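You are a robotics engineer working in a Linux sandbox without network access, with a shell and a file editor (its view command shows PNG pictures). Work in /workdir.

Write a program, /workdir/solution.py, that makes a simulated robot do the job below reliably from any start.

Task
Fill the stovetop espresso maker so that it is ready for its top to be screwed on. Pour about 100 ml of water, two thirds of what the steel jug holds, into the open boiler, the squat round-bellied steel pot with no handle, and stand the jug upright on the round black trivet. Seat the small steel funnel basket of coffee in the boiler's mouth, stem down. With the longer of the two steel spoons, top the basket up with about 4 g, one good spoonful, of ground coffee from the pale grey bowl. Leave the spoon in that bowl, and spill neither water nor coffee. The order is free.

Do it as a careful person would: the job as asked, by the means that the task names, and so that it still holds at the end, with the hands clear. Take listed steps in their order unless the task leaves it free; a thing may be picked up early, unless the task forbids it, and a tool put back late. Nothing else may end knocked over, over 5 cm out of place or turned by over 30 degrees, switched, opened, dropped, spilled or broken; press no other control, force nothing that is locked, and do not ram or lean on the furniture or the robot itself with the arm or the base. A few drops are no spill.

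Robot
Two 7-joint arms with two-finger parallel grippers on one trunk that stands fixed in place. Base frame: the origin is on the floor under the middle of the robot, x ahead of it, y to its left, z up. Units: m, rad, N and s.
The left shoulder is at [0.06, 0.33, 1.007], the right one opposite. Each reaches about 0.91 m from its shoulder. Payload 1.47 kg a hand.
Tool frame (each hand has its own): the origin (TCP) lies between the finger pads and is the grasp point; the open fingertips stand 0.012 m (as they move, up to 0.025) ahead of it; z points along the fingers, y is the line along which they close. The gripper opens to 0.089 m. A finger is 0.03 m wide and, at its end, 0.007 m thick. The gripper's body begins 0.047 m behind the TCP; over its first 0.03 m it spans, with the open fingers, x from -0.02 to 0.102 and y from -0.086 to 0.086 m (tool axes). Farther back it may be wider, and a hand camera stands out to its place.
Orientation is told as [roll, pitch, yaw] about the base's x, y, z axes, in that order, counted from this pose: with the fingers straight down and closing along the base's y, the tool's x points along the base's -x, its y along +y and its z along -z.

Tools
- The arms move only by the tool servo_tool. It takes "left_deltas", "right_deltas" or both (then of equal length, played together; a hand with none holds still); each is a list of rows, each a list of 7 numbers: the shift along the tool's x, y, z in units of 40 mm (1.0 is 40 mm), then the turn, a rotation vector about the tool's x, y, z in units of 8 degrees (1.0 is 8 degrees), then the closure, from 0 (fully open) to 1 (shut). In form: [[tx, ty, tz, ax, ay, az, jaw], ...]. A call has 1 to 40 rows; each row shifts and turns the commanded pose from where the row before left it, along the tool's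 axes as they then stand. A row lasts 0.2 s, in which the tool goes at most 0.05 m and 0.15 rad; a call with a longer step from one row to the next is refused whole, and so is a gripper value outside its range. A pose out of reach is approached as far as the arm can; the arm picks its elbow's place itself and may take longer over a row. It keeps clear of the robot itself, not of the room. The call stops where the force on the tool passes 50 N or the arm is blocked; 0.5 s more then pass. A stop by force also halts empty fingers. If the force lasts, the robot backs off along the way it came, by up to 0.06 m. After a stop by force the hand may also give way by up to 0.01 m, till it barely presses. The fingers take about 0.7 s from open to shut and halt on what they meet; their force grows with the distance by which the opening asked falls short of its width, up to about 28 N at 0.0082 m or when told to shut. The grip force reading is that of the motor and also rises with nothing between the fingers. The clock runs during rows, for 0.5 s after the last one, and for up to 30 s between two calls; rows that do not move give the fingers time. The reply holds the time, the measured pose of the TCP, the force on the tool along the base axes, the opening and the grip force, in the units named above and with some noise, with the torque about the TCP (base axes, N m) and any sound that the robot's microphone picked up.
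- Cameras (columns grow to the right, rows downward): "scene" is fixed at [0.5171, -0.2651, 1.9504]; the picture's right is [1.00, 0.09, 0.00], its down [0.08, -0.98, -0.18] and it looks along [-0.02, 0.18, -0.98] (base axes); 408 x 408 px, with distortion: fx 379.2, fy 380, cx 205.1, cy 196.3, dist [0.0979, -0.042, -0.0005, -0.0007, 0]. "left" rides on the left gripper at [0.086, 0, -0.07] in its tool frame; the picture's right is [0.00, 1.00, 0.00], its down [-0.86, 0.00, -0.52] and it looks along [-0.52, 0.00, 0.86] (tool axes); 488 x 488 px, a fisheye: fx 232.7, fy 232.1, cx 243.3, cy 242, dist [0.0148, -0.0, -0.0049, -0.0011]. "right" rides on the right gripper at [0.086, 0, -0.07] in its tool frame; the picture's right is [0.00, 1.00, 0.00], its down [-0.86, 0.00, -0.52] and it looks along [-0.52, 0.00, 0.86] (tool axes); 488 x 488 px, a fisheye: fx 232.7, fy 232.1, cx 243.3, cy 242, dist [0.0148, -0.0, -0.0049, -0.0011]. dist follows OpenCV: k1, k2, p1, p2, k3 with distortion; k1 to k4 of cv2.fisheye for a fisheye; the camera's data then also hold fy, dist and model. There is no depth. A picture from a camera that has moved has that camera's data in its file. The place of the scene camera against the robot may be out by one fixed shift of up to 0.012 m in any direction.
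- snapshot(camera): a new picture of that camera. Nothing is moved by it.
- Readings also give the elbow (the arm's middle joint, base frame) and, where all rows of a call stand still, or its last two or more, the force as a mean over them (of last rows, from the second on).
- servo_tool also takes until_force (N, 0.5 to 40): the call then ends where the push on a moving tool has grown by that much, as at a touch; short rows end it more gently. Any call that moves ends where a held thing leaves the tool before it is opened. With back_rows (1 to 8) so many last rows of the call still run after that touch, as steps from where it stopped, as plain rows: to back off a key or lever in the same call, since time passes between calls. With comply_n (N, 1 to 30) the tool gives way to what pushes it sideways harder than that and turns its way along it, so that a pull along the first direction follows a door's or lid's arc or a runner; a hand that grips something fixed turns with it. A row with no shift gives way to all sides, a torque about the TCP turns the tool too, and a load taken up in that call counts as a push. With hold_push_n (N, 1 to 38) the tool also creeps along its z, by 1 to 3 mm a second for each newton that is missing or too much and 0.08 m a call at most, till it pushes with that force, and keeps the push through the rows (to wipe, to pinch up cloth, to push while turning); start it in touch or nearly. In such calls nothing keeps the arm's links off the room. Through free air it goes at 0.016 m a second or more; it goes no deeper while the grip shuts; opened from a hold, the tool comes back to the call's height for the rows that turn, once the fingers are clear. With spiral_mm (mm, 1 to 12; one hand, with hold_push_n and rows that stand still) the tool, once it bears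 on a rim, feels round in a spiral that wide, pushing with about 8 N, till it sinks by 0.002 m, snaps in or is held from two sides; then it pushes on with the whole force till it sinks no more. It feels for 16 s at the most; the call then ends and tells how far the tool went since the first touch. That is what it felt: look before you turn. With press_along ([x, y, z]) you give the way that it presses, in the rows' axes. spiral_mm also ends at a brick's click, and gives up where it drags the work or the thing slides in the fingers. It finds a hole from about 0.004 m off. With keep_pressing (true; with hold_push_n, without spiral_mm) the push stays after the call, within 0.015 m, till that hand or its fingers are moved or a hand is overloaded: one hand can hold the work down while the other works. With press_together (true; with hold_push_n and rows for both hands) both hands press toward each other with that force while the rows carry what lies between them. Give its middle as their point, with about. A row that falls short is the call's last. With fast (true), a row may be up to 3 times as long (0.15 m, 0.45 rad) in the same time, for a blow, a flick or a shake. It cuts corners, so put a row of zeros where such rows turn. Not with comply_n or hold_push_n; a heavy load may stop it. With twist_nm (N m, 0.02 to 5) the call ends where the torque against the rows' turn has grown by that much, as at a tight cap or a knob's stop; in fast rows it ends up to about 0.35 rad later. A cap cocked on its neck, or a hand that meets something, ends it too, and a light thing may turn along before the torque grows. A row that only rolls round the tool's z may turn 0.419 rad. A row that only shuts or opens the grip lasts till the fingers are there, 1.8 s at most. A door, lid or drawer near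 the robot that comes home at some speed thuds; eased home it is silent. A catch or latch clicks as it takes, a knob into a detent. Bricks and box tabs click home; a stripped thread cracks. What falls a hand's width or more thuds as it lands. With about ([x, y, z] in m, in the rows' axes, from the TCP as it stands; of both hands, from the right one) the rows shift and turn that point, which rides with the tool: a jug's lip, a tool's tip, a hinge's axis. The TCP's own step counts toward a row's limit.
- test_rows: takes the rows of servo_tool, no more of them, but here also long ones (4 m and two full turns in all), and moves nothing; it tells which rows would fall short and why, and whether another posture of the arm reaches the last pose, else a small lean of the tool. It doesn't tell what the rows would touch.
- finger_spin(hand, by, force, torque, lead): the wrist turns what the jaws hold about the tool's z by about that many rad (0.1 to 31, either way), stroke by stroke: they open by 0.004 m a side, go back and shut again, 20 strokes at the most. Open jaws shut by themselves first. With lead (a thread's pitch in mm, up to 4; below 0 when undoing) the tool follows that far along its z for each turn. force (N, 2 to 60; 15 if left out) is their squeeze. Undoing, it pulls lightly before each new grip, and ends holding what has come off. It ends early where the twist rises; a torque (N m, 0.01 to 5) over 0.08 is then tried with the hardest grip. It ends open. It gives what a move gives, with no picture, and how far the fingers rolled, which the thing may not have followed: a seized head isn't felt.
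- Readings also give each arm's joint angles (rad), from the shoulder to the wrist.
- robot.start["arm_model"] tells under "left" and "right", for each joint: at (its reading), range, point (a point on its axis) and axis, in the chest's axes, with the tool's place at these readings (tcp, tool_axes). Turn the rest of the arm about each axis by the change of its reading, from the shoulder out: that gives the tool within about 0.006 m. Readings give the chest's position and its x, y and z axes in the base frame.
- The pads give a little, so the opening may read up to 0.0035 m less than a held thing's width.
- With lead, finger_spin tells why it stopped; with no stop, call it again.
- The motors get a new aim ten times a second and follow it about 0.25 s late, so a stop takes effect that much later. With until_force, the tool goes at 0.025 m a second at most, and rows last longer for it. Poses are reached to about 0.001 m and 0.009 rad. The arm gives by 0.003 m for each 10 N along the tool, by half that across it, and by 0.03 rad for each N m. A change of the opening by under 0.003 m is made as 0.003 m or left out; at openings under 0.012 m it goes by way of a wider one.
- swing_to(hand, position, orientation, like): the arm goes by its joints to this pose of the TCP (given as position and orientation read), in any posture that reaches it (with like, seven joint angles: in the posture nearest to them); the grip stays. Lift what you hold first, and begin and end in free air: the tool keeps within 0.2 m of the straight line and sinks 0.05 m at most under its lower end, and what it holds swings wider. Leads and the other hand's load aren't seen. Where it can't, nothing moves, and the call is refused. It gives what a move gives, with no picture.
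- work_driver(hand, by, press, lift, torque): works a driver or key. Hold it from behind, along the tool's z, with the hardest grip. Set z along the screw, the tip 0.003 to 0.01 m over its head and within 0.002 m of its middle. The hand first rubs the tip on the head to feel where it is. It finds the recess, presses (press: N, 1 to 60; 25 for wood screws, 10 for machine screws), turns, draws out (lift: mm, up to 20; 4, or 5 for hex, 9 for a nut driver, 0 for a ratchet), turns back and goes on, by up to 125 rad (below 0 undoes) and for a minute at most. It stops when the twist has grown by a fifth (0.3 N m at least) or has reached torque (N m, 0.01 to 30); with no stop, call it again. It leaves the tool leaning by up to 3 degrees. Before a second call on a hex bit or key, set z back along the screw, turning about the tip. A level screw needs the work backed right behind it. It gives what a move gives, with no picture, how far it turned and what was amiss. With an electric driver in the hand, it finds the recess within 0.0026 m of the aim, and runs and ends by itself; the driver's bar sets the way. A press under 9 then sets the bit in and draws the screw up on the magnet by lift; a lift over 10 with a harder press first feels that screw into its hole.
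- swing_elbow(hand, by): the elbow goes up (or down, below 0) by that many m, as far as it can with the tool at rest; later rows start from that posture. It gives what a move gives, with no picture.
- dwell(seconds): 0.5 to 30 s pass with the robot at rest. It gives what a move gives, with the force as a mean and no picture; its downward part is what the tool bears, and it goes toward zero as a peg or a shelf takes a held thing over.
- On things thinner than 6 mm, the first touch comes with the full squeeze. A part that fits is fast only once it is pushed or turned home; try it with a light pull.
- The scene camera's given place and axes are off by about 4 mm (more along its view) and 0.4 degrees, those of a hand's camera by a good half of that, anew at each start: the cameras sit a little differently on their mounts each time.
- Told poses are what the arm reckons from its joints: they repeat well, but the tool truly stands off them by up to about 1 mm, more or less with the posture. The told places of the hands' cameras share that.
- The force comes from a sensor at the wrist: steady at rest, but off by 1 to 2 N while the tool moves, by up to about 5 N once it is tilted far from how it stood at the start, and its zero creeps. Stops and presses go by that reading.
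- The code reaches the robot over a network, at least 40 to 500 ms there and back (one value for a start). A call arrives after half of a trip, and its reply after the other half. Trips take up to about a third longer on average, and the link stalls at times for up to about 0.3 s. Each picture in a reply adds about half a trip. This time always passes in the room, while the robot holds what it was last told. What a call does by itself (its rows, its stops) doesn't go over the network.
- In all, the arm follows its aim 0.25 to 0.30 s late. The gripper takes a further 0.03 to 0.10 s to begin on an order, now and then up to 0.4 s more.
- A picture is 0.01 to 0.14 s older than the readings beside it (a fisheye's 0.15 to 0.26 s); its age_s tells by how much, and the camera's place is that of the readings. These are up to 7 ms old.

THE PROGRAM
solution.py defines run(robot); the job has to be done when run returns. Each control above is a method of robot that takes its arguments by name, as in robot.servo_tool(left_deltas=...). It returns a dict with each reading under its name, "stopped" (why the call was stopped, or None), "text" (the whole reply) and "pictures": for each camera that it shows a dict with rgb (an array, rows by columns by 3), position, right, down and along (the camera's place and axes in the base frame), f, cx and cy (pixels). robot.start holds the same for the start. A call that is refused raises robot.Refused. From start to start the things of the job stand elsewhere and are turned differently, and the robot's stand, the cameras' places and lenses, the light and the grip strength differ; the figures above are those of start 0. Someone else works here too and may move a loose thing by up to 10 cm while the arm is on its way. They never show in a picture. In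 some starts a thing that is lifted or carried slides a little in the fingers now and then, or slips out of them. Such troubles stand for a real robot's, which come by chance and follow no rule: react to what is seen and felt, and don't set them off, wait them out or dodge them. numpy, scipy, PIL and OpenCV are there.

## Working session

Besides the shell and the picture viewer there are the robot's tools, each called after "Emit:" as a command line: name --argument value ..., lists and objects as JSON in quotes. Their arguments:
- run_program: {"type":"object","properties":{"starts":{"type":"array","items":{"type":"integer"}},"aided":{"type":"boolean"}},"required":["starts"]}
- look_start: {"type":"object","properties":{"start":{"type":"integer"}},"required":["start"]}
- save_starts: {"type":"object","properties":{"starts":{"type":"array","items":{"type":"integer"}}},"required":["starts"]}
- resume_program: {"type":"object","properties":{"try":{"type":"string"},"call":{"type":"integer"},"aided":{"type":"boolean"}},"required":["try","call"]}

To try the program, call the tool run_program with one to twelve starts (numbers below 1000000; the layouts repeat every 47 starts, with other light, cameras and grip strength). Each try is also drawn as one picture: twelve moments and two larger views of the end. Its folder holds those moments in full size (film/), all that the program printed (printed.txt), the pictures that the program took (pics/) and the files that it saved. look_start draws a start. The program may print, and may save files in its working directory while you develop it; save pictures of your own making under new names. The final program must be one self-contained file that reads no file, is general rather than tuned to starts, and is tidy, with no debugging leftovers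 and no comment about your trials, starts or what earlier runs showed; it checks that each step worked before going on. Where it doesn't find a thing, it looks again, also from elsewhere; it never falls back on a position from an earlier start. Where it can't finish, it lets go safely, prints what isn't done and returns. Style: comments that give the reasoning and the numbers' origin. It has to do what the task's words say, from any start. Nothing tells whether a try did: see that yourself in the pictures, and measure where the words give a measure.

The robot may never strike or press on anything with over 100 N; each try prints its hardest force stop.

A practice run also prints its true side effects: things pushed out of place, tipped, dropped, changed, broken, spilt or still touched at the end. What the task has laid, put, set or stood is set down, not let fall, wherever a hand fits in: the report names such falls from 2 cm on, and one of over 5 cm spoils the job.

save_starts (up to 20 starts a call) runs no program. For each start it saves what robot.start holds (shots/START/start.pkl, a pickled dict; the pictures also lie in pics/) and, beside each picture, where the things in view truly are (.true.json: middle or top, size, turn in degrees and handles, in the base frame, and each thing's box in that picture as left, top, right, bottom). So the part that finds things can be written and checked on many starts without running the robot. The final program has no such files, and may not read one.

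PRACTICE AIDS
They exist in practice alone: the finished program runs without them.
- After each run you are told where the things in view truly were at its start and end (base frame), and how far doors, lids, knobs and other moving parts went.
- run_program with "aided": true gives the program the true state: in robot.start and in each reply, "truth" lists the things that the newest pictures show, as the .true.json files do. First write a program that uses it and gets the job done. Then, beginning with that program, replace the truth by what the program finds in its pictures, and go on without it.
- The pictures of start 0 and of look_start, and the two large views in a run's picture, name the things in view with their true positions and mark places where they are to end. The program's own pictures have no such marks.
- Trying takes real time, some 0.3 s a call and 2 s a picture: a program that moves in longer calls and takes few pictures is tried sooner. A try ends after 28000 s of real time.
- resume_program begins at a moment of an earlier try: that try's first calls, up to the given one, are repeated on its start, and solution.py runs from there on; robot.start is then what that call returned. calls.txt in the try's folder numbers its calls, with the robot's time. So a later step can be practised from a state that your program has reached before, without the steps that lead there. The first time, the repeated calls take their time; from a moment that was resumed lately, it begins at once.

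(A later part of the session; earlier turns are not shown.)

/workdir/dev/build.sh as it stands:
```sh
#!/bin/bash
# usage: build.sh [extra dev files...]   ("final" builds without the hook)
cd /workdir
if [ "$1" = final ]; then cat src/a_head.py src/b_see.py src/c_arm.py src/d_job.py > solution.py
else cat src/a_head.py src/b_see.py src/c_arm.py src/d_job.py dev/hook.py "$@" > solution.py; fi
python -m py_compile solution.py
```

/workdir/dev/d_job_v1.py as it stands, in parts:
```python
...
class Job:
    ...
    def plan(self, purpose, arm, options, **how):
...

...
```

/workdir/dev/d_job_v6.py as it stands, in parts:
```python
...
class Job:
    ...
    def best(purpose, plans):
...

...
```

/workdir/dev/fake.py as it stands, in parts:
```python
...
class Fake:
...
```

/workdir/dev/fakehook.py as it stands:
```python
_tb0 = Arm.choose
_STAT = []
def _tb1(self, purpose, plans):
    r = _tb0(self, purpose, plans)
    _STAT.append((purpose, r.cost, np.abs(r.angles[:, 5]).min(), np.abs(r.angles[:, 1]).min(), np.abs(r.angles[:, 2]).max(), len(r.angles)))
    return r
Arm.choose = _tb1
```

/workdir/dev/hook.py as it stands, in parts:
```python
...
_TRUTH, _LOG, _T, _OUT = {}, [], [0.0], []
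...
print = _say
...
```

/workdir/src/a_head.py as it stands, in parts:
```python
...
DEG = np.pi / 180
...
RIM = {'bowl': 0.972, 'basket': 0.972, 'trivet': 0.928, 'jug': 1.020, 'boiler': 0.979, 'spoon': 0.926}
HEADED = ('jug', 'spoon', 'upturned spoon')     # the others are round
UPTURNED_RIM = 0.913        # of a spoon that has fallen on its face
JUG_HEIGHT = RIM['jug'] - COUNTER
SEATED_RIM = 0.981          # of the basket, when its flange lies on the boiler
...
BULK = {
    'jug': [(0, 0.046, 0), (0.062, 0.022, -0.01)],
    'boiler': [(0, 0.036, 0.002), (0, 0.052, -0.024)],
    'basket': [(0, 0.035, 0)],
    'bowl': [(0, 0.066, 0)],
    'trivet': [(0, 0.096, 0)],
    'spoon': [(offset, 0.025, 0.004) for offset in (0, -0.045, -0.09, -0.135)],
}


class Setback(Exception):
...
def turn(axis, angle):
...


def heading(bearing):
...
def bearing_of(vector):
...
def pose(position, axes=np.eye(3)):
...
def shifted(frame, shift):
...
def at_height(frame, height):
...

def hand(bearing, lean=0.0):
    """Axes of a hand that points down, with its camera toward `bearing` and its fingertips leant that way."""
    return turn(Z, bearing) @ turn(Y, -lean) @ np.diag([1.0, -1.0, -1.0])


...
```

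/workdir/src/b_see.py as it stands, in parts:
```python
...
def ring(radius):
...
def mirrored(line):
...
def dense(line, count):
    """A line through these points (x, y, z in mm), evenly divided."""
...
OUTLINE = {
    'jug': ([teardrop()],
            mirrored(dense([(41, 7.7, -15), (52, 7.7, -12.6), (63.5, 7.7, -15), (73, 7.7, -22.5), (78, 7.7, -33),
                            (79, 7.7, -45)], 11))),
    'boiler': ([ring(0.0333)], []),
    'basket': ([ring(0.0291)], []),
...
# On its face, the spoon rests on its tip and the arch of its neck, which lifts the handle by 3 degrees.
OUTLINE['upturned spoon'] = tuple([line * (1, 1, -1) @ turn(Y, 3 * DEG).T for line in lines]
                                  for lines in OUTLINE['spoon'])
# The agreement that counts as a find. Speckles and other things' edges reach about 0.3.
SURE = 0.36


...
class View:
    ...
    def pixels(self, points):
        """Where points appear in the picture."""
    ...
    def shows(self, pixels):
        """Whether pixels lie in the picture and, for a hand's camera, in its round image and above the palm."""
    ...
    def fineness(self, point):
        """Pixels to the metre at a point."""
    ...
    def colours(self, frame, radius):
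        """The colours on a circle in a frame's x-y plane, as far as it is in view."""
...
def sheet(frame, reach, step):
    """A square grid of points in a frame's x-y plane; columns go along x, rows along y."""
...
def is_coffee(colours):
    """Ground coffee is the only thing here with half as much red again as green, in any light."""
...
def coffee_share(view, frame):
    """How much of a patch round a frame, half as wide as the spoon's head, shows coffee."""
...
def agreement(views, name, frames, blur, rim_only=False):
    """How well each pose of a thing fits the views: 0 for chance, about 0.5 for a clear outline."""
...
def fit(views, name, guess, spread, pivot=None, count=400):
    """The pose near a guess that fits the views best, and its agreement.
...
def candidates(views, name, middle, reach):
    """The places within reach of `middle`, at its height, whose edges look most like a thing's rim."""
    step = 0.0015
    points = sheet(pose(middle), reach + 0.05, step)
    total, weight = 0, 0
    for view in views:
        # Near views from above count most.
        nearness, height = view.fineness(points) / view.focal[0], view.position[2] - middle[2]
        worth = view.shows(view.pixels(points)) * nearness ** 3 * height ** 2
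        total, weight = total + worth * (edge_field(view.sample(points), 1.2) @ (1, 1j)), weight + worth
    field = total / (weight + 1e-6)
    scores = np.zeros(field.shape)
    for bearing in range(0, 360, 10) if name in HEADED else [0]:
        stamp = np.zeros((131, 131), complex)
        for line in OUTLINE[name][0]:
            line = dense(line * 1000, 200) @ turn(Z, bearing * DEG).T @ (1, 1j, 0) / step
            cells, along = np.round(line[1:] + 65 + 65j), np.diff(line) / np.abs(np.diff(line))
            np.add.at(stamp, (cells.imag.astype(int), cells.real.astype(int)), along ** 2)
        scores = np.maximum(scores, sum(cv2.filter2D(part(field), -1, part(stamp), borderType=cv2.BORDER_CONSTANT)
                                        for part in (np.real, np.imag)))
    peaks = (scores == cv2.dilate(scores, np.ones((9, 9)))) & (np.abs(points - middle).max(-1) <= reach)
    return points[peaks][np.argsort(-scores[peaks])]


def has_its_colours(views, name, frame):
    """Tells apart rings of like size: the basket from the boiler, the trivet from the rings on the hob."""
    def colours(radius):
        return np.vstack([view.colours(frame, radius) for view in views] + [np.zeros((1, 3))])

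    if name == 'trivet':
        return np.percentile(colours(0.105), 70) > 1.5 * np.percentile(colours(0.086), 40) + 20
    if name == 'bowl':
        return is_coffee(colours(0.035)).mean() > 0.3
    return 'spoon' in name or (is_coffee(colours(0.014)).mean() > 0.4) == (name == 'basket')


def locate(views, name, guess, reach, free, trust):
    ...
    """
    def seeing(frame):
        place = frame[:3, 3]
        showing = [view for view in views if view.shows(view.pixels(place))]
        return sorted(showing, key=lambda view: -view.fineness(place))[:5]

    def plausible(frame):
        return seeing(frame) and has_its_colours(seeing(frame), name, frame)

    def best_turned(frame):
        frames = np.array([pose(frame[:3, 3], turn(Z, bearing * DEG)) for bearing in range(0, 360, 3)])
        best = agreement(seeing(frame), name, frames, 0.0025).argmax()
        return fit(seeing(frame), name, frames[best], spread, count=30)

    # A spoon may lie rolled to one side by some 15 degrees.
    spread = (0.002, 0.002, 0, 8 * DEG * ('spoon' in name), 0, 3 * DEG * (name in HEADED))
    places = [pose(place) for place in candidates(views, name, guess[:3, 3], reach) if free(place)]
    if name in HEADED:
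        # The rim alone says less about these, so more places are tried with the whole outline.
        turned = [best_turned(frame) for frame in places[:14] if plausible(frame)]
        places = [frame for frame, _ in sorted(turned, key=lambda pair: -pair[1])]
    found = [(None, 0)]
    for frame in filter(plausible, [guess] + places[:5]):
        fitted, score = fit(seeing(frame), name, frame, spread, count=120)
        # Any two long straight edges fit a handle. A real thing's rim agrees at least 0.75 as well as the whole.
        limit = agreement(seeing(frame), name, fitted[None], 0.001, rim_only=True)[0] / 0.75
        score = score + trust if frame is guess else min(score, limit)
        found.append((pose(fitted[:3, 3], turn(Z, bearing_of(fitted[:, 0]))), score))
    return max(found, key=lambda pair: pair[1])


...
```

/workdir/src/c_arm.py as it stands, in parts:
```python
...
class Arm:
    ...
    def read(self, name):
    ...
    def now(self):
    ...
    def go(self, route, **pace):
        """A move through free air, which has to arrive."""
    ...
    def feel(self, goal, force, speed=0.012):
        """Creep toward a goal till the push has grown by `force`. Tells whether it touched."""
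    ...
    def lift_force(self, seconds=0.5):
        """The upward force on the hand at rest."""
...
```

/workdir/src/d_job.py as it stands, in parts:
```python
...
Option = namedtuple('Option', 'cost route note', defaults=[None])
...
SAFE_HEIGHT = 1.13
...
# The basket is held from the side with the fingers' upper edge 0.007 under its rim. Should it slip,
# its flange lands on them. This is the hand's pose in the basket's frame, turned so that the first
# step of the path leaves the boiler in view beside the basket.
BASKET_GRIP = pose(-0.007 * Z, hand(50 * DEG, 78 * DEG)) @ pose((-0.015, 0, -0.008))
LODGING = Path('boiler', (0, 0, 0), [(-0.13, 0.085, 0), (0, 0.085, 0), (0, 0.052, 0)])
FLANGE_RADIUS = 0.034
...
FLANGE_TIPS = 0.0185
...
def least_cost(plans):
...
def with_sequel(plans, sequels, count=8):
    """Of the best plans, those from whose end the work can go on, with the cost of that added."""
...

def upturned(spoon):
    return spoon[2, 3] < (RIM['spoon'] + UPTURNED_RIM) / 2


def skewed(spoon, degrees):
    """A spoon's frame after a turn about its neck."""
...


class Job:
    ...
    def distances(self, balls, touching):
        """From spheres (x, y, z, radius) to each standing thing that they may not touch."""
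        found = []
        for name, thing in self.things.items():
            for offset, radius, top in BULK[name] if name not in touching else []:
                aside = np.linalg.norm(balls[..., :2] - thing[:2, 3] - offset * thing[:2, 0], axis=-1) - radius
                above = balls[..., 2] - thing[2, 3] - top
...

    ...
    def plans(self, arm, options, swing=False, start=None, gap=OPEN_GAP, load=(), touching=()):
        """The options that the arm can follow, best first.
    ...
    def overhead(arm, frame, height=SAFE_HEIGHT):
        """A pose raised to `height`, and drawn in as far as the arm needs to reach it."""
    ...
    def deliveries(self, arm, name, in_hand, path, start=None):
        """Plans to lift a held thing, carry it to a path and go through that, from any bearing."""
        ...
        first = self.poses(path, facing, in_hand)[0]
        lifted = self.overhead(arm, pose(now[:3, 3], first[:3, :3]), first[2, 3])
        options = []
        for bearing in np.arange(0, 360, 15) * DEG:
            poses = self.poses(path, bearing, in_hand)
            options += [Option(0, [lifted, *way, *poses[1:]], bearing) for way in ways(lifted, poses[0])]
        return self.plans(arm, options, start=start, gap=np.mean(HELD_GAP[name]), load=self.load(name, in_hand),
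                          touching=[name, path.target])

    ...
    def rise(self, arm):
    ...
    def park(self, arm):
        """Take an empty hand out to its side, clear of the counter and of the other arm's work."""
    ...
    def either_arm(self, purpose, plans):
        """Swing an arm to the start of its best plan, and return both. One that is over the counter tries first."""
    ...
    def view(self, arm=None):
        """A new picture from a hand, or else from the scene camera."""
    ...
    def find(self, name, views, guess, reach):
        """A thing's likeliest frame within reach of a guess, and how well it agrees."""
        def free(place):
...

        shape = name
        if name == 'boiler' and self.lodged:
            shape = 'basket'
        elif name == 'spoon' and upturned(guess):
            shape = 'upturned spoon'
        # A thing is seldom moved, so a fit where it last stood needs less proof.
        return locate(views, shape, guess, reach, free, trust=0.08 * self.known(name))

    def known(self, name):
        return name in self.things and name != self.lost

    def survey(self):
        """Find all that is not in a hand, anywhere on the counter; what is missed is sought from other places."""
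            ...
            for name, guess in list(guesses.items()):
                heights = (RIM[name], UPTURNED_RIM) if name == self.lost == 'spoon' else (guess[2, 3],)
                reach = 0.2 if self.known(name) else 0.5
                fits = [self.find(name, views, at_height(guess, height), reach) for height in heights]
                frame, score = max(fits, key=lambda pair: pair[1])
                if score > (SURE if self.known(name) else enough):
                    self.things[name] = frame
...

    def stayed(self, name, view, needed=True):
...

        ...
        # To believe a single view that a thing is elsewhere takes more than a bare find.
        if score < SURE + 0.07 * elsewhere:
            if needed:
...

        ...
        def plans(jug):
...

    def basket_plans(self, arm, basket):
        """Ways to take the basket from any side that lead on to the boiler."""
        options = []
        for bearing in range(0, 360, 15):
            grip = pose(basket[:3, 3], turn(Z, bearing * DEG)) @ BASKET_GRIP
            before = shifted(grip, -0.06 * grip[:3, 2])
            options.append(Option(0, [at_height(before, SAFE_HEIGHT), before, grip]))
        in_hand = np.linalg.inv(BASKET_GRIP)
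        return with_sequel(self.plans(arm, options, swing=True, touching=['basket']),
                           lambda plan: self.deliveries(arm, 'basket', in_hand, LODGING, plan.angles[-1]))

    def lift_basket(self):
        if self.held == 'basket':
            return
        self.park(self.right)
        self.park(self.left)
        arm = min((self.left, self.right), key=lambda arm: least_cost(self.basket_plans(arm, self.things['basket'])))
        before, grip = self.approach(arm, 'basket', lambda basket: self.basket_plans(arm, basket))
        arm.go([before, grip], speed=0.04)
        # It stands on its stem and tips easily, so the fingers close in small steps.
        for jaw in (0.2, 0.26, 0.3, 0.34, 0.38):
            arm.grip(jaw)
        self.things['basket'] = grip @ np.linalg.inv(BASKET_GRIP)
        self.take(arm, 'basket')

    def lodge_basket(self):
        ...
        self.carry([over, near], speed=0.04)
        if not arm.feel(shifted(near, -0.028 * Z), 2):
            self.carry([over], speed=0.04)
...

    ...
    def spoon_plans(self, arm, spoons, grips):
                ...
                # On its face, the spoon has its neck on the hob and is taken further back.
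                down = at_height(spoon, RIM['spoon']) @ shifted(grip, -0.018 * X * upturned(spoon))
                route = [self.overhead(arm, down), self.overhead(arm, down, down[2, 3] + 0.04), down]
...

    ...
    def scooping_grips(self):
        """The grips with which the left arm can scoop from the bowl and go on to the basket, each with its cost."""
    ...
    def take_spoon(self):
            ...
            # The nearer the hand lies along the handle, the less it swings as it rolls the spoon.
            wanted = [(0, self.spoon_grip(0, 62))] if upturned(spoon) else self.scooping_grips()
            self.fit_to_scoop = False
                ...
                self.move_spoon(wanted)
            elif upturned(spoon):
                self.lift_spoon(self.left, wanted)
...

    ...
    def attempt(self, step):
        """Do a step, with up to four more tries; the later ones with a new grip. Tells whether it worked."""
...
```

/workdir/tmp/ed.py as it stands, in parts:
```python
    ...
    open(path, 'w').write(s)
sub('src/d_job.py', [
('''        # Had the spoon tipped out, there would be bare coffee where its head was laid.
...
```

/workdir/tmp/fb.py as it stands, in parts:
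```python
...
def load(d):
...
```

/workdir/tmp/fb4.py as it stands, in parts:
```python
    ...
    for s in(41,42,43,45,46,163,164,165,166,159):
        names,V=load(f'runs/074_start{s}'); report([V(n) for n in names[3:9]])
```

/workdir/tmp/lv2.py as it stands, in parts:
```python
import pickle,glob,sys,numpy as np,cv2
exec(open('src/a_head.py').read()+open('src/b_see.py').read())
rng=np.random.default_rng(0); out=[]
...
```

```bash
cd /workdir; python - <<'E'
def sub(p,pairs):
    s=open(p).read()
    for a,b in pairs:
        assert s.count(a)==1,(p,a,s.count(a))
        s=s.replace(a,b)
    open(p,'w').write(s)
sub('src/a_head.py',[
("""HEADED = ('jug', 'spoon', 'upturned spoon')     # the others are round
UPTURNED_RIM = 0.913        # of a spoon that has fallen on its face
""","""# Fallen over, the spoon lies on its face. The basket lies on its stem and the edge of its cup;
# its frame is then still level, with x toward its mouth.
FALLEN_RIM = {'spoon': 0.913, 'basket': 0.9485}
FALLEN_TILT = 56.5 * DEG
HEADED = ('jug', 'spoon', 'fallen spoon', 'fallen basket')      # the others are round
"""),
("""    'basket': [(0, 0.035, 0)],
""","""    'basket': [(0, 0.035, 0)],
    'fallen basket': [(-0.012, 0.042, 0.028)],
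"""),
("""for offset in (0, -0.045, -0.09, -0.135)],
}
""","""for offset in (0, -0.045, -0.09, -0.135)],
}
BULK['fallen spoon'] = BULK['spoon']
"""),
("""def hand(bearing, lean=0.0):""","""def fallen(name, frame):
    return name in FALLEN_RIM and frame[2, 3] < (RIM[name] + FALLEN_RIM[name]) / 2


def shape_of(name, frame):
    return f'fallen {name}' if fallen(name, frame) else name


def hand(bearing, lean=0.0):"""),
])
sub('src/b_see.py',[
("""OUTLINE['upturned spoon'] = tuple([line * (1, 1, -1) @ turn(Y, 3 * DEG).T for line in lines]
                                  for lines in OUTLINE['spoon'])
""","""OUTLINE['fallen spoon'] = tuple([line * (1, 1, -1) @ turn(Y, 3 * DEG).T for line in lines]
                                for lines in OUTLINE['spoon'])
# The basket's wall mirrors the counter and hardly shows, but its stem does.
OUTLINE['fallen basket'] = tuple([line @ turn(Y, FALLEN_TILT).T for line in lines]
                                 for lines in ([ring(0.0291)[::2]], mirrored(dense([(0, 2, -36), (0, 2, -61)], 9))))
"""),
("""def has_its_colours(views, name, frame):""",'''def seeing(views, frame):
    """The five nearest views of a place."""
    place = frame[:3, 3]
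    showing = [view for view in views if view.shows(view.pixels(place))]
    return sorted(showing, key=lambda view: -view.fineness(place))[:5]


def combed(views, name, middle, reach, free):
    """Like `candidates`, for a rim that is not level: the best pose on each patch of a grid, 0.007 and 15 degrees fine."""
    patch = np.array([pose(place, turn(Z, bearing * DEG))
                      for place in sheet(np.eye(4), 0.035, 0.007).reshape(-1, 3) for bearing in range(0, 360, 15)])
    found = []
    for centre in map(pose, sheet(pose(middle), reach, 0.077).reshape(-1, 3)):
        if seeing(views, centre) and any(free(centre[:3, 3] + corner) for corner in 0.05 * ring(1)[6::12]):
            scores = agreement(seeing(views, centre)[:3], name, centre @ patch, 0.003)
            found.append((centre @ patch[scores.argmax()], scores.max()))
    return [frame for frame, _ in sorted(found, key=lambda pair: -pair[1]) if free(frame[:3, 3])]


def has_its_colours(views, name, frame):'''),
("""    return 'spoon' in name or""","""    if name == 'fallen basket':
        # Its coffee shows only to a view from above or from the side of its mouth.
        return any(coffee_share(view, frame @ pose((0, 0, 0), turn(Y, FALLEN_TILT))) > 0.1 for view in views)
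    return 'spoon' in name or"""),
('''    def seeing(frame):
        place = frame[:3, 3]
        showing = [view for view in views if view.shows(view.pixels(place))]
        return sorted(showing, key=lambda view: -view.fineness(place))[:5]

    def plausible(frame):
        return seeing(frame) and has_its_colours(seeing(frame), name, frame)
''','''    def plausible(frame):
        return seeing(views, frame) and has_its_colours(seeing(views, frame), name, frame)
'''),
('''        best = agreement(seeing(frame), name, frames, 0.0025).argmax()
        return fit(seeing(frame), name, frames[best], spread, count=30)
''','''        best = agreement(seeing(views, frame), name, frames, 0.0025).argmax()
        return fit(seeing(views, frame), name, frames[best], spread, count=30)
'''),
('''    places = [pose(place) for place in candidates(views, name, guess[:3, 3], reach) if free(place)]
    if name in HEADED:
''','''    search = combed if name == 'fallen basket' else candidates
    places = [frame for frame in search(views, name, guess[:3, 3], reach) if free(frame[:3, 3])]
    if name in HEADED:
'''),
('''        fitted, score = fit(seeing(frame), name, frame, spread, count=120)''','''        fitted, score = fit(seeing(views, frame), name, frame, spread, count=120)'''),
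('''agreement(seeing(frame), name, fitted[None]''','''agreement(seeing(views, frame), name, fitted[None]'''),
('''    return points[peaks][np.argsort(-scores[peaks])]''','''    return [pose(place) for place in points[peaks][np.argsort(-scores[peaks])]]'''),
('''def combed(views, name, middle, reach, free):''','''def combed(views, name, middle, reach):'''),
('''        if seeing(views, centre) and any(free(centre[:3, 3] + corner) for corner in 0.05 * ring(1)[6::12]):''','''        if seeing(views, centre):'''),
('''sorted(found, key=lambda pair: -pair[1]) if free(frame[:3, 3])]''','''sorted(found, key=lambda pair: -pair[1])]'''),
('''    """Like `candidates`, for a rim that is not level: the best pose on each patch of a grid, 0.007 and 15 degrees fine."""''','''    """Like `candidates`, for a rim that is not level: poses are tried on a grid, and each patch gives its best."""'''),
])
sub('src/d_job.py',[
('''def upturned(spoon):
    return spoon[2, 3] < (RIM['spoon'] + UPTURNED_RIM) / 2


''',''),
("in BULK[name] if name not in touching","in BULK[shape_of(name, thing)] if name not in touching"),
('''        shape = name
        if name == 'boiler' and self.lodged:
            shape = 'basket'
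        elif name == 'spoon' and upturned(guess):
            shape = 'upturned spoon'
''','''        shape = 'basket' if name == 'boiler' and self.lodged else shape_of(name, guess)
'''),
('''                heights = (RIM[name], UPTURNED_RIM) if name == self.lost == 'spoon' else (guess[2, 3],)
                reach = 0.2 if self.known(name) else 0.5
                fits = [self.find(name, views, at_height(guess, height), reach) for height in heights]
                frame, score = max(fits, key=lambda pair: pair[1])
''','''                frame, score = self.find(name, views, guess, 0.2) if self.known(name) else self.seek(name, views, guess)
'''),
('''    def known(self, name):''','''    def seek(self, name, views, guess):
        """Like `find`, for a thing that may be anywhere and, unless it is clearly seen upright, may have fallen."""
        if name not in FALLEN_RIM:
            return self.find(name, views, guess, 0.5)
        fits = [self.find(name, views, at_height(guess, RIM[name]), 0.5)]
        if fits[0][1] < CLEAR:
            fits.append(self.find(name, views, at_height(guess, FALLEN_RIM[name]), 0.5))
        return max(fits, key=lambda pair: pair[1])

    def known(self, name):'''),
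("if score < SURE + 0.07 * elsewhere:","if score < (CLEAR if elsewhere else SURE):"),
("-0.018 * X * upturned(spoon)","-0.018 * X * fallen('spoon', spoon)"),
("if upturned(spoon) else self.scooping_grips()","if fallen('spoon', spoon) else self.scooping_grips()"),
("elif upturned(spoon):","elif fallen('spoon', spoon):"),
('''        lifted = self.overhead(arm, pose(now[:3, 3], first[:3, :3]), first[2, 3])
''','''        # The basket may have lain on its side; it is stood up on the way, when it is clear of the counter.
        lifted = self.overhead(arm, now if name == 'basket' else pose(now[:3, 3], first[:3, :3]), first[2, 3])
'''),
('''        options = []
        for bearing in range(0, 360, 15):
            grip = pose(basket[:3, 3], turn(Z, bearing * DEG)) @ BASKET_GRIP
            before = shifted(grip, -0.06 * grip[:3, 2])
''','''        if fallen('basket', basket):
            # The same grip then comes from above, with both fingers equally far from the counter.
            frames = [basket @ pose((0, 0, 0), turn(Y, FALLEN_TILT) @ turn(Z, -bearing_of(BASKET_GRIP[:, 2])))]
        else:
            frames = [pose(basket[:3, 3], turn(Z, bearing * DEG)) for bearing in range(0, 360, 15)]
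        options = []
        for grip in frames @ BASKET_GRIP:
            before = shifted(grip, -0.06 * grip[:3, 2])
'''),
])
sub('src/b_see.py',[('''# The agreement that counts as a find. Speckles and other things' edges reach about 0.3.
SURE = 0.36
''','''# The agreement that counts as a find, and one that leaves no doubt. Speckles and other things' edges reach about 0.3.
SURE, CLEAR = 0.36, 0.43
''')])
E
cat > tmp/fb5.py <<'E'
exec(open('tmp/fb.py').read())
import pickle
class R: start=pickle.load(open('shots/44/start.pkl','rb'))
names,V=load('runs/074_start44')
for sl in(slice(3,9),slice(3,15),slice(3,21),slice(9,15),slice(15,21)):
    J=Job(R); vs=[V(n) for n in names[sl]]
    for name in RIM:
        t=time.time(); f,s=J.seek(name,vs,pose((.6,0,RIM[name])))
        if s>SURE: J.things[name]=f
        if name in('basket','spoon'): print(name,None if f is None else (f[:3,3],round(bearing_of(f[:,0])/DEG,1)),round(s,2),f'{time.time()-t:.0f}s')
E
python -W ignore tmp/fb5.py
```

```text
basket None 0 12s
spoon (array([0.7147, 0.0059, 0.926 ]), np.float64(88.6)) 0.46 4s
basket None 0 14s
spoon (array([0.7155, 0.0052, 0.926 ]), np.float64(89.0)) 0.4 11s
basket (array([0.3577, 0.3874, 0.9485]), np.float64(54.9)) 0.52 15s
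spoon (array([0.7155, 0.0052, 0.926 ]), np.float64(89.0)) 0.4 13s
basket None 0 12s
spoon (array([0.7154, 0.0053, 0.926 ]), np.float64(88.9)) 0.41 10s
basket (array([0.3578, 0.387 , 0.9485]), np.float64(54.9)) 0.53 11s
spoon (array([0.7139, 0.0058, 0.926 ]), np.float64(89.0)) 0.46 4s
```

```bash
cd /workdir; cat > tmp/fb6.py <<'E'
exec(open('tmp/fb.py').read())
names,V=load('runs/074_start44')
B=pose((.3576,.3874,.9485),turn(Z,54.9*DEG)@turn(Y,FALLEN_TILT))
for n in names[:21]:
    v=V(n)
    if v.shows(v.pixels(B[:3,3])):
        d=v.position-B[:3,3]
        print(n,round(d@B[:3,2]/np.linalg.norm(d),2),np.array([coffee_share(v,B@pose(o*X)) for o in(.01,0,-.005,-.01,-.015)]).round(2),[is_coffee(v.colours(B,r)).mean().round(2) for r in(.014,.02,.024)])
E
python -W ignore tmp/fb6.py
```

```text
000_scene 0.32 [0.38 0.19 0.08 0.01 0.  ] [np.float64(0.29), np.float64(0.18), np.float64(0.2)]
000_left 0.04 [0. 0. 0. 0. 0.] [np.float64(0.0), np.float64(0.0), np.float64(0.0)]
000_right -0.26 [0. 0. 0. 0. 0.] [np.float64(0.0), np.float64(0.0), np.float64(0.0)]
005_left 0.16 [0. 0. 0. 0. 0.] [np.float64(0.0), np.float64(0.0), np.float64(0.0)]
012_left 0.24 [0.   0.22 0.39 0.62 0.79] [np.float64(0.22), np.float64(0.37), np.float64(0.41)]
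024_right -0.35 [0. 0. 0. 0. 0.] [np.float64(0.0), np.float64(0.0), np.float64(0.0)]
030_left 0.1 [0. 0. 0. 0. 0.] [np.float64(0.0), np.float64(0.0), np.float64(0.0)]
037_left 0.15 [0. 0. 0. 0. 0.] [np.float64(0.0), np.float64(0.0), np.float64(0.0)]
046_right 0.05 [0. 0. 0. 0. 0.] [np.float64(0.0), np.float64(0.0), np.float64(0.0)]
049_right -0.24 [0. 0. 0. 0. 0.] [np.float64(0.0), np.float64(0.0), np.float64(0.0)]
056_left 0.24 [0.   0.   0.08 0.3  0.56] [np.float64(0.1), np.float64(0.27), np.float64(0.22)]
059_left 0.32 [0.09 0.5  0.76 0.9  0.96] [np.float64(0.41), np.float64(0.53), np.float64(0.49)]
063_left 0.34 [0.05 0.57 0.83 1.   1.  ] [np.float64(0.53), np.float64(0.39), np.float64(0.45)]
```

```bash
cd /workdir; python - <<'E'
p='src/b_see.py'; s=open(p).read()
a='''        # Its coffee shows only to a view from above or from the side of its mouth.
        return any(coffee_share(view, frame @ pose((0, 0, 0), turn(Y, FALLEN_TILT))) > 0.1 for view in views)
'''
b='''        # Its coffee shows only to a view from above or from the side of its mouth, and then only in part.
        mouth = frame @ pose((0, 0, 0), turn(Y, FALLEN_TILT))
        return any(is_coffee(view.colours(mouth, 0.02)).sum() > 4 for view in views)
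'''
assert a in s; open(p,'w').write(s.replace(a,b))
E
python -W ignore tmp/fb5.py > tmp/o0 &
cat > tmp/fb7.py <<'E'
# chance fits of the fallen basket where there is none
exec(open('tmp/fb.py').read())
import pickle
class R: start=pickle.load(open('shots/44/start.pkl','rb'))
for s in(41,42,43,45,46,163,164,165,166,159):
    names,V=load(f'runs/074_start{s}'); vs=[V(n) for n in names[3:9]]; J=Job(R)
    J.things['bowl']=J.seek('bowl',vs,pose((.6,0,RIM['bowl'])))[0]
    u=J.seek('basket',vs,pose((.6,0,RIM['basket'])))
    f,sc=J.find('basket',vs,pose((.6,0,FALLEN_RIM['basket'])),.5); print(s,'upright',u[0][:2,3],round(u[1],2),'fallen',None if f is None else f[:2,3],round(sc,2),flush=True)
E
python -W ignore tmp/fb7.py; wait; cat tmp/o0
```

```text
41 upright [0.4373 0.2166] 0.68 fallen None 0
42 upright [0.5129 0.3704] 0.58 fallen [0.7165 0.2332] 0.24
43 upright [0.398  0.3551] 0.57 fallen [0.3974 0.3656] 0.17
45 upright [0.4659 0.3053] 0.6 fallen None 0
46 upright [0.4155 0.0321] 0.55 fallen None 0
163 upright [0.4364 0.0371] 0.58 fallen None 0
164 upright [0.3805 0.3152] 0.65 fallen None 0
165 upright [0.4884 0.4016] 0.55 fallen None 0
166 upright [0.3925 0.4187] 0.52 fallen None 0
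159 upright [0.4491 0.4201] 0.48 fallen [0.9566 0.0445] 0.18
basket (array([0.3578, 0.3877, 0.9485]), np.float64(54.4)) 0.47 11s
spoon (array([0.7147, 0.0059, 0.926 ]), np.float64(88.6)) 0.46 5s
basket (array([0.3577, 0.3877, 0.9485]), np.float64(54.4)) 0.4 14s
spoon (array([0.7155, 0.0052, 0.926 ]), np.float64(89.0)) 0.4 13s
basket (array([0.3577, 0.3874, 0.9485]), np.float64(54.9)) 0.52 17s
spoon (array([0.7155, 0.0052, 0.926 ]), np.float64(89.0)) 0.4 18s
basket None 0 13s
spoon (array([0.7154, 0.0053, 0.926 ]), np.float64(88.9)) 0.41 11s
basket (array([0.3578, 0.387 , 0.9485]), np.float64(54.9)) 0.53 12s
spoon (array([0.7139, 0.0058, 0.926 ]), np.float64(89.0)) 0.46 5s
```

```bash
cd /workdir; cat > tmp/fb8.py <<'E'
import sys; sys.path.insert(0,'dev')
from fake import *
G=load(); G['_LOUD']=False; globals().update({k:G[k] for k in('pose','turn','Z','DEG','least_cost','FALLEN_RIM','RIM')})
for n in map(int,sys.argv[1:]):
    F=Fake(G,n); J=G['Job'](G['_Spy'](F)); J.things={k:v.copy() for k,v in F.obj.items()}
    J.things['jug']=G['at_height'](J.things['trivet'],1.038)
    J.park(J.left); J.park(J.right); p=J.things['basket'][:2,3].copy(); row=[]
    for b in range(0,360,20):
        J.things['basket']=pose((*p,FALLEN_RIM['basket']),turn(Z,b*DEG))
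        c=[least_cost(J.basket_plans(a,J.things['basket'])) for a in(J.left,J.right)]
        row.append('--- ' if min(c)==np.inf else 'LR'[int(np.argmin(c))]+f'{min(c):.1f}')
    print(f'{n:3}',p.round(2),' '.join(row),flush=True)
E
(timeout 550 python -W ignore tmp/fb8.py 44 0 1 2 3 4 5 6 7 8 > tmp/o0 & timeout 550 python -W ignore tmp/fb8.py 9 10 12 13 14 15 16 17 18 19 > tmp/o1; wait); cat tmp/o0 tmp/o1
```

```text
 44 [0.34 0.37] ---  ---  ---  ---  L1.1 L0.7 L0.5 L0.5 L0.6 L0.7 L0.5 L0.3 L0.3 L0.4 L0.7 L1.3 ---  --- 
  0 [0.46 0.  ] R0.3 L0.3 L0.3 R0.3 R0.3 R0.2 R0.2 R0.2 R1.1 ---  L0.8 L0.2 L0.2 L0.2 L0.3 L0.4 R0.4 R0.4
  1 [ 0.38 -0.02] L0.4 L0.4 L0.4 L0.4 R0.3 R0.2 R0.2 R0.2 R0.2 R0.2 L0.3 L0.2 L0.2 L0.3 L0.3 R0.4 R0.5 R0.4
  2 [0.52 0.39] L0.5 L0.6 L0.6 L0.4 L0.4 L0.4 L0.4 L0.4 L0.7 ---  ---  L0.4 L0.2 L0.2 L0.2 L0.2 L0.2 L0.4
  3 [0.54 0.39] L0.4 L0.5 L0.4 L0.4 L0.4 L0.4 L0.4 L0.7 ---  ---  ---  ---  L0.3 L0.2 L0.2 L0.2 L0.2 L0.3
  4 [0.43 0.29] L1.8 R1.2 R0.3 R0.3 R0.3 L0.4 L0.4 L0.5 L1.6 ---  L0.7 L0.2 L0.2 L0.2 L0.3 L0.6 L1.1 L1.6
  5 [0.56 0.24] L0.4 L0.4 L0.4 L0.4 L0.4 L0.4 ---  ---  ---  ---  ---  ---  L0.2 L0.2 L0.2 L0.2 L0.3 L0.4
  6 [0.34 0.36] ---  ---  ---  L1.8 L1.0 L0.6 L0.5 L0.5 L0.6 L0.7 L0.5 L0.3 L0.2 L0.3 L0.7 L1.3 ---  --- 
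  7 [0.52 0.34] L0.5 L0.5 L0.4 L0.4 L0.4 L0.4 L0.4 L0.5 L1.4 ---  L1.5 L0.3 L0.2 L0.2 L0.2 L0.2 L0.2 L0.4
  8 [0.55 0.27] L0.5 L0.4 L0.4 L0.4 L0.4 L0.4 L0.6 ---  ---  ---  ---  L0.8 L0.3 L0.2 L0.2 L0.2 L0.3 L0.4
  9 [0.46 0.32] L1.2 L1.2 L0.9 L0.5 L0.4 L0.5 L0.5 L0.5 L0.7 L1.7 L0.5 L0.3 L0.3 L0.2 L0.2 L0.3 L0.7 L1.0
 10 [0.4 0.1] L0.6 L0.4 L0.3 L0.3 R0.3 R0.2 R0.2 R0.2 L0.6 L0.3 L0.2 L0.2 L0.2 L0.2 L0.4 L0.6 R0.7 R0.7
 12 [0.42 0.41] L1.6 L1.7 L1.3 L0.7 L0.5 L0.4 L0.4 L0.4 L0.6 L1.7 L2.0 L0.6 L0.2 L0.2 L0.2 L0.3 L0.7 L1.1
 13 [0.41 0.35] ---  ---  L1.4 L0.8 L0.5 L0.4 L0.4 L0.4 L1.1 ---  L1.6 L0.3 L0.2 L0.2 L0.3 L0.6 L1.1 L1.8
 14 [0.54 0.19] L1.2 L0.9 L0.4 R0.4 R0.3 L0.4 ---  ---  ---  ---  ---  L0.7 L1.0 L0.8 L0.5 L0.4 L0.4 L0.6
 15 [0.52 0.23] L0.6 L0.5 R0.4 R0.3 R0.3 L0.5 L0.6 ---  ---  ---  L1.0 L0.3 L0.3 L0.3 L0.2 L0.3 L0.4 L0.5
 16 [0.4  0.31] ---  ---  R0.3 R0.3 R0.3 L0.5 L0.5 L0.5 L1.5 ---  L0.8 L0.2 L0.2 L0.2 L0.5 L0.9 L1.6 --- 
 17 [0.45 0.43] L1.0 L1.2 L1.0 L0.6 L0.4 L0.4 L0.5 L0.5 L0.5 L0.8 L1.2 L0.5 L0.3 L0.3 L0.3 L0.3 L0.4 L0.7
 18 [0.45 0.42] L1.1 L1.2 L0.9 L0.6 L0.4 L0.4 L0.4 L0.5 L0.5 L0.9 L1.2 L0.5 L0.3 L0.3 L0.3 L0.3 L0.4 L0.8
 19 [0.47 0.19] R0.4 R0.4 R0.4 L0.4 R0.3 R0.3 L0.4 L0.6 L1.4 L0.5 L0.2 L0.2 L0.2 L0.2 L0.2 L0.4 L0.5 L0.7
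```

```bash
cd /workdir; python - <<'E'
def sub(p,pairs):
    s=open(p).read()
    for a,b in pairs:
        assert s.count(a)==1,(p,a,s.count(a))
        s=s.replace(a,b)
    open(p,'w').write(s)
s=open('src/d_job.py').read()
i=s.index('    def basket_plans'); j=s.index('    def lift_basket')
s=s[:i]+'''    def basket_plans(self, arm, basket):
        """Ways to take the basket that lead on to the boiler."""
        if fallen('basket', basket):
            # Both fingers have to be equally far from the counter. Its cup then leaves the hand only one
            # lean; its flange allows others, but is the less sure hold.
            lying = basket @ pose((0, 0, 0), turn(Y, FALLEN_TILT))
            grips = [(0, lying @ BASKET_GRIP)]
            grips += [(0.5, lying @ pose((0, 0, 0), hand(facing * DEG, lean * DEG)) @ pose((0.009 - FLANGE_TIPS) * Z))
                      for facing, lean in ((0, 20), (0, 35), (0, 50), (180, -10), (180, -25))]
        else:
            grips = [(0, pose(basket[:3, 3], turn(Z, bearing * DEG)) @ BASKET_GRIP) for bearing in range(0, 360, 15)]
        options = []
        for cost, grip in grips:
            before = shifted(grip, -0.06 * grip[:3, 2])
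            options.append(Option(cost, [at_height(before, SAFE_HEIGHT), before, grip]))

        def lodgings(plan):
            in_hand = np.linalg.solve(plan.route[-1], as_gripped(basket, plan.route[-1]))
            return self.deliveries(arm, 'basket', in_hand, LODGING, plan.angles[-1])

        return with_sequel(self.plans(arm, options, swing=True, touching=['basket']), lodgings)

'''+s[j:]
open('src/d_job.py','w').write(s)
sub('src/d_job.py',[
('''# its flange lands on them. This is the hand's pose in the basket's frame, turned so that the first
# step of the path leaves the boiler in view beside the basket.
BASKET_GRIP = pose(-0.007 * Z, hand(50 * DEG, 78 * DEG)) @ pose((-0.015, 0, -0.008))
''','''# its flange lands on them. This is the hand's pose in the basket's frame.
BASKET_GRIP = pose(-0.007 * Z, hand(0, 78 * DEG)) @ pose((-0.015, 0, -0.008))
'''),
('''def skewed(spoon, degrees):''','''def as_gripped(basket, grip):
    """The basket's frame for carrying: z along its axis, and x 50 degrees off the hand.

    So the first step of its path leaves the boiler in view beside it.
    """
    axis = basket[:3, :3] @ turn(Y, FALLEN_TILT * fallen('basket', basket)) @ Z
    return pose(basket[:3, 3], np.column_stack([np.cross(axis, grip[:3, 1]), -grip[:3, 1], axis]) @ turn(Z, -50 * DEG))


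def skewed(spoon, degrees):'''),
("self.things['basket'] = grip @ np.linalg.inv(BASKET_GRIP)","self.things['basket'] = as_gripped(self.things['basket'], grip)"),
("if not arm.feel(shifted(near, -0.028 * Z), 2):","if not arm.feel(shifted(near, -0.056 * Z), 2):"),
])
E
(timeout 570 python -W ignore tmp/fb8.py 44 0 1 2 3 4 5 6 7 8 > tmp/o0 & timeout 570 python -W ignore tmp/fb8.py 9 10 12 13 14 15 16 17 18 19 > tmp/o1; wait); cat tmp/o0 tmp/o1
```

```text
 44 [0.34 0.37] L0.8 L0.9 L0.9 L0.9 L1.0 L0.7 L0.5 L0.5 L0.6 L0.7 L0.5 L0.3 L0.3 L0.4 L0.7 R0.7 L0.8 L0.8
  0 [0.46 0.  ] R0.3 L0.3 L0.3 R0.3 R0.3 R0.2 R0.2 R0.2 R0.7 R0.7 L0.7 L0.2 L0.2 L0.2 L0.3 L0.4 R0.4 R0.4
  1 [ 0.38 -0.02] L0.4 L0.4 L0.4 L0.4 R0.3 R0.2 R0.2 R0.2 R0.2 R0.2 L0.3 L0.2 L0.2 L0.3 L0.3 R0.4 R0.5 R0.4
  2 [0.52 0.39] L0.5 L0.6 L0.6 L0.4 L0.4 L0.4 L0.4 L0.4 L0.7 L1.0 L0.8 L0.4 L0.2 L0.2 L0.2 L0.2 L0.2 L0.4
  3 [0.54 0.39] L0.4 L0.5 L0.4 L0.4 L0.4 L0.4 L0.4 L0.7 L0.8 L1.0 L0.8 L0.7 L0.3 L0.2 L0.2 L0.2 L0.2 L0.3
  4 [0.43 0.29] L0.8 L0.9 R0.3 R0.3 R0.3 L0.4 L0.4 L0.5 L1.1 L1.0 R0.7 L0.2 L0.2 L0.2 L0.3 L0.6 L0.8 L0.8
  5 [0.56 0.24] L0.4 L0.4 L0.4 L0.4 L0.4 L0.4 L0.7 L0.8 L1.0 R1.0 L0.7 L0.7 L0.2 L0.2 L0.2 L0.2 L0.3 L0.4
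  6 [0.34 0.36] L0.9 L0.9 L0.8 L0.8 L0.8 L0.6 L0.5 L0.5 L0.6 L0.7 L0.5 L0.3 L0.2 L0.3 L0.7 R0.9 L0.8 L0.8
  7 [0.52 0.34] L0.5 L0.5 L0.4 L0.4 L0.4 L0.4 L0.4 L0.5 L1.0 L1.0 L0.7 L0.3 L0.2 L0.2 L0.2 L0.2 L0.2 L0.4
  8 [0.55 0.27] L0.5 L0.4 L0.4 L0.4 L0.4 L0.4 L0.6 L0.8 L1.0 L1.0 L0.7 L0.7 L0.3 L0.2 L0.2 L0.2 L0.3 L0.4
  9 [0.46 0.32] L0.8 L0.9 L0.8 L0.5 L0.4 L0.5 L0.5 L0.5 L0.7 L1.0 L0.5 L0.3 L0.3 L0.2 L0.2 L0.3 L0.7 L0.8
 10 [0.4 0.1] L0.6 L0.4 L0.3 L0.3 R0.3 R0.2 R0.2 R0.2 L0.6 L0.3 L0.2 L0.2 L0.2 L0.2 L0.4 L0.6 R0.7 R0.7
 12 [0.42 0.41] L0.8 L0.8 L0.8 L0.7 L0.5 L0.4 L0.4 L0.4 L0.6 L1.1 L1.0 L0.6 L0.2 L0.2 L0.2 L0.3 L0.7 L0.7
 13 [0.41 0.35] L0.8 L0.8 L0.9 L0.8 L0.5 L0.4 L0.4 L0.4 L1.1 L1.0 L1.0 L0.3 L0.2 L0.2 L0.3 L0.6 L0.8 L0.8
 14 [0.54 0.19] L0.9 L0.9 L0.4 R0.4 R0.3 L0.4 L0.8 L0.8 L1.0 L0.9 L0.8 L0.7 L0.7 L0.8 L0.5 L0.4 L0.4 L0.6
 15 [0.52 0.23] L0.6 L0.5 R0.4 R0.3 R0.3 L0.5 L0.6 L0.9 L1.1 R0.7 R0.7 L0.3 L0.3 L0.3 L0.2 L0.3 L0.4 L0.5
 16 [0.4  0.31] L0.9 L0.9 R0.3 R0.3 R0.3 L0.5 L0.5 L0.5 L1.2 L1.1 R0.7 L0.2 L0.2 L0.2 L0.5 R0.7 L0.8 L0.8
 17 [0.45 0.43] L0.8 L0.9 L0.9 L0.6 L0.4 L0.4 L0.5 L0.5 L0.5 L0.8 L1.0 L0.5 L0.3 L0.3 L0.3 L0.3 L0.4 L0.7
 18 [0.45 0.42] L0.8 L0.9 L0.9 L0.6 L0.4 L0.4 L0.4 L0.5 L0.5 L0.9 L1.0 L0.5 L0.3 L0.3 L0.3 L0.3 L0.4 L0.8
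 19 [0.47 0.19] R0.4 R0.4 R0.4 L0.4 R0.3 R0.3 L0.4 L0.6 R1.0 L0.5 L0.2 L0.2 L0.2 L0.2 L0.2 L0.4 L0.5 L0.7
```

```bash
cd /workdir; cat > dev/t1.py <<'E'

# dev: topple the basket first (unless it lies), then only find and seat it
def _run(robot):
    job = Job(robot); job.survey()
    basket = job.things['basket']
    if not fallen('basket', basket):
        b = (basket[0, 3] * 9173 + basket[1, 3] * 5311) % 1 * 2 * np.pi
        for k in range(12):
            end = basket[:3, 3] + 0.06 * heading(b)
            if end[0] > 0.37 and np.min(job.distances(np.array([[*end, 0.05], [*(basket[:3, 3] - 0.06 * heading(b)), 0.03]]), ['basket'])) > 0.02: break
            b += 0.9
        print('push', b / DEG % 360)
        def plans(arm):
            return job.plans(arm, [Option(0, [pose(basket[:3, 3] + a * heading(b) + u * Z, hand(f * DEG)) for a, u in ((-0.06, 0.17), (-0.06, 0.014), (-0.01, 0.014))]) for f in range(0, 360, 30)], swing=True, gap=0, touching=['basket'])
        arm, plan = job.either_arm('push', plans); arm.grip(1.0)
        arm.go(plan.route[1:2], speed=0.1); arm.go(plan.route[2:], speed=0.04); arm.lift_force(2); job.rise(arm)
        print('truth', _TRUTH['coffee funnel basket'])
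        job.lost = 'basket'; job.survey(); print(job.things['basket'][:3, 3], bearing_of(job.things['basket'][:, 0]) / DEG)
    job.attempt(job.seat_basket); job.attempt(job.finish)
E
dev/build.sh; timeout 500 python -W ignore dev/fake.py 3 21 2>&1 | tail -12; dev/build.sh dev/t1.py; cat dev/brief.sh
```

```text
3  robot 403s pics 50 cpu 10s turns 0 moves 1 [] []
21  robot 403s pics 49 cpu 8s turns 1 moves 1 [] []
#!/bin/bash
# one line a run
for d in $(ls -d /workdir/runs/$1_* | sort -V); do echo -n "$(basename $d | cut -d_ -f2): "; grep -E '^kept|^basket|^roll|^heap|^left|ready|Not done' $d/out.txt | sed -E 's/kept ([0-9-]+) weighed ([0-9-]+) poured ([0-9-]+)/k\1w\2p\3/; s/basket ([0-9.]+) ([0-9.]+).*/b\2(\1)/; s/roll ([0-9-]+) ([0-9.]+)/r\1(\2)/; s/heap /h/; s/left /L/; s/The espresso.*/OK/' | tr '\n' ' '; echo; grep -E 'Setback|stopped|Error|refused|test_rows' $d/out.txt | cut -c1-130 | uniq -c | head -8; done
```

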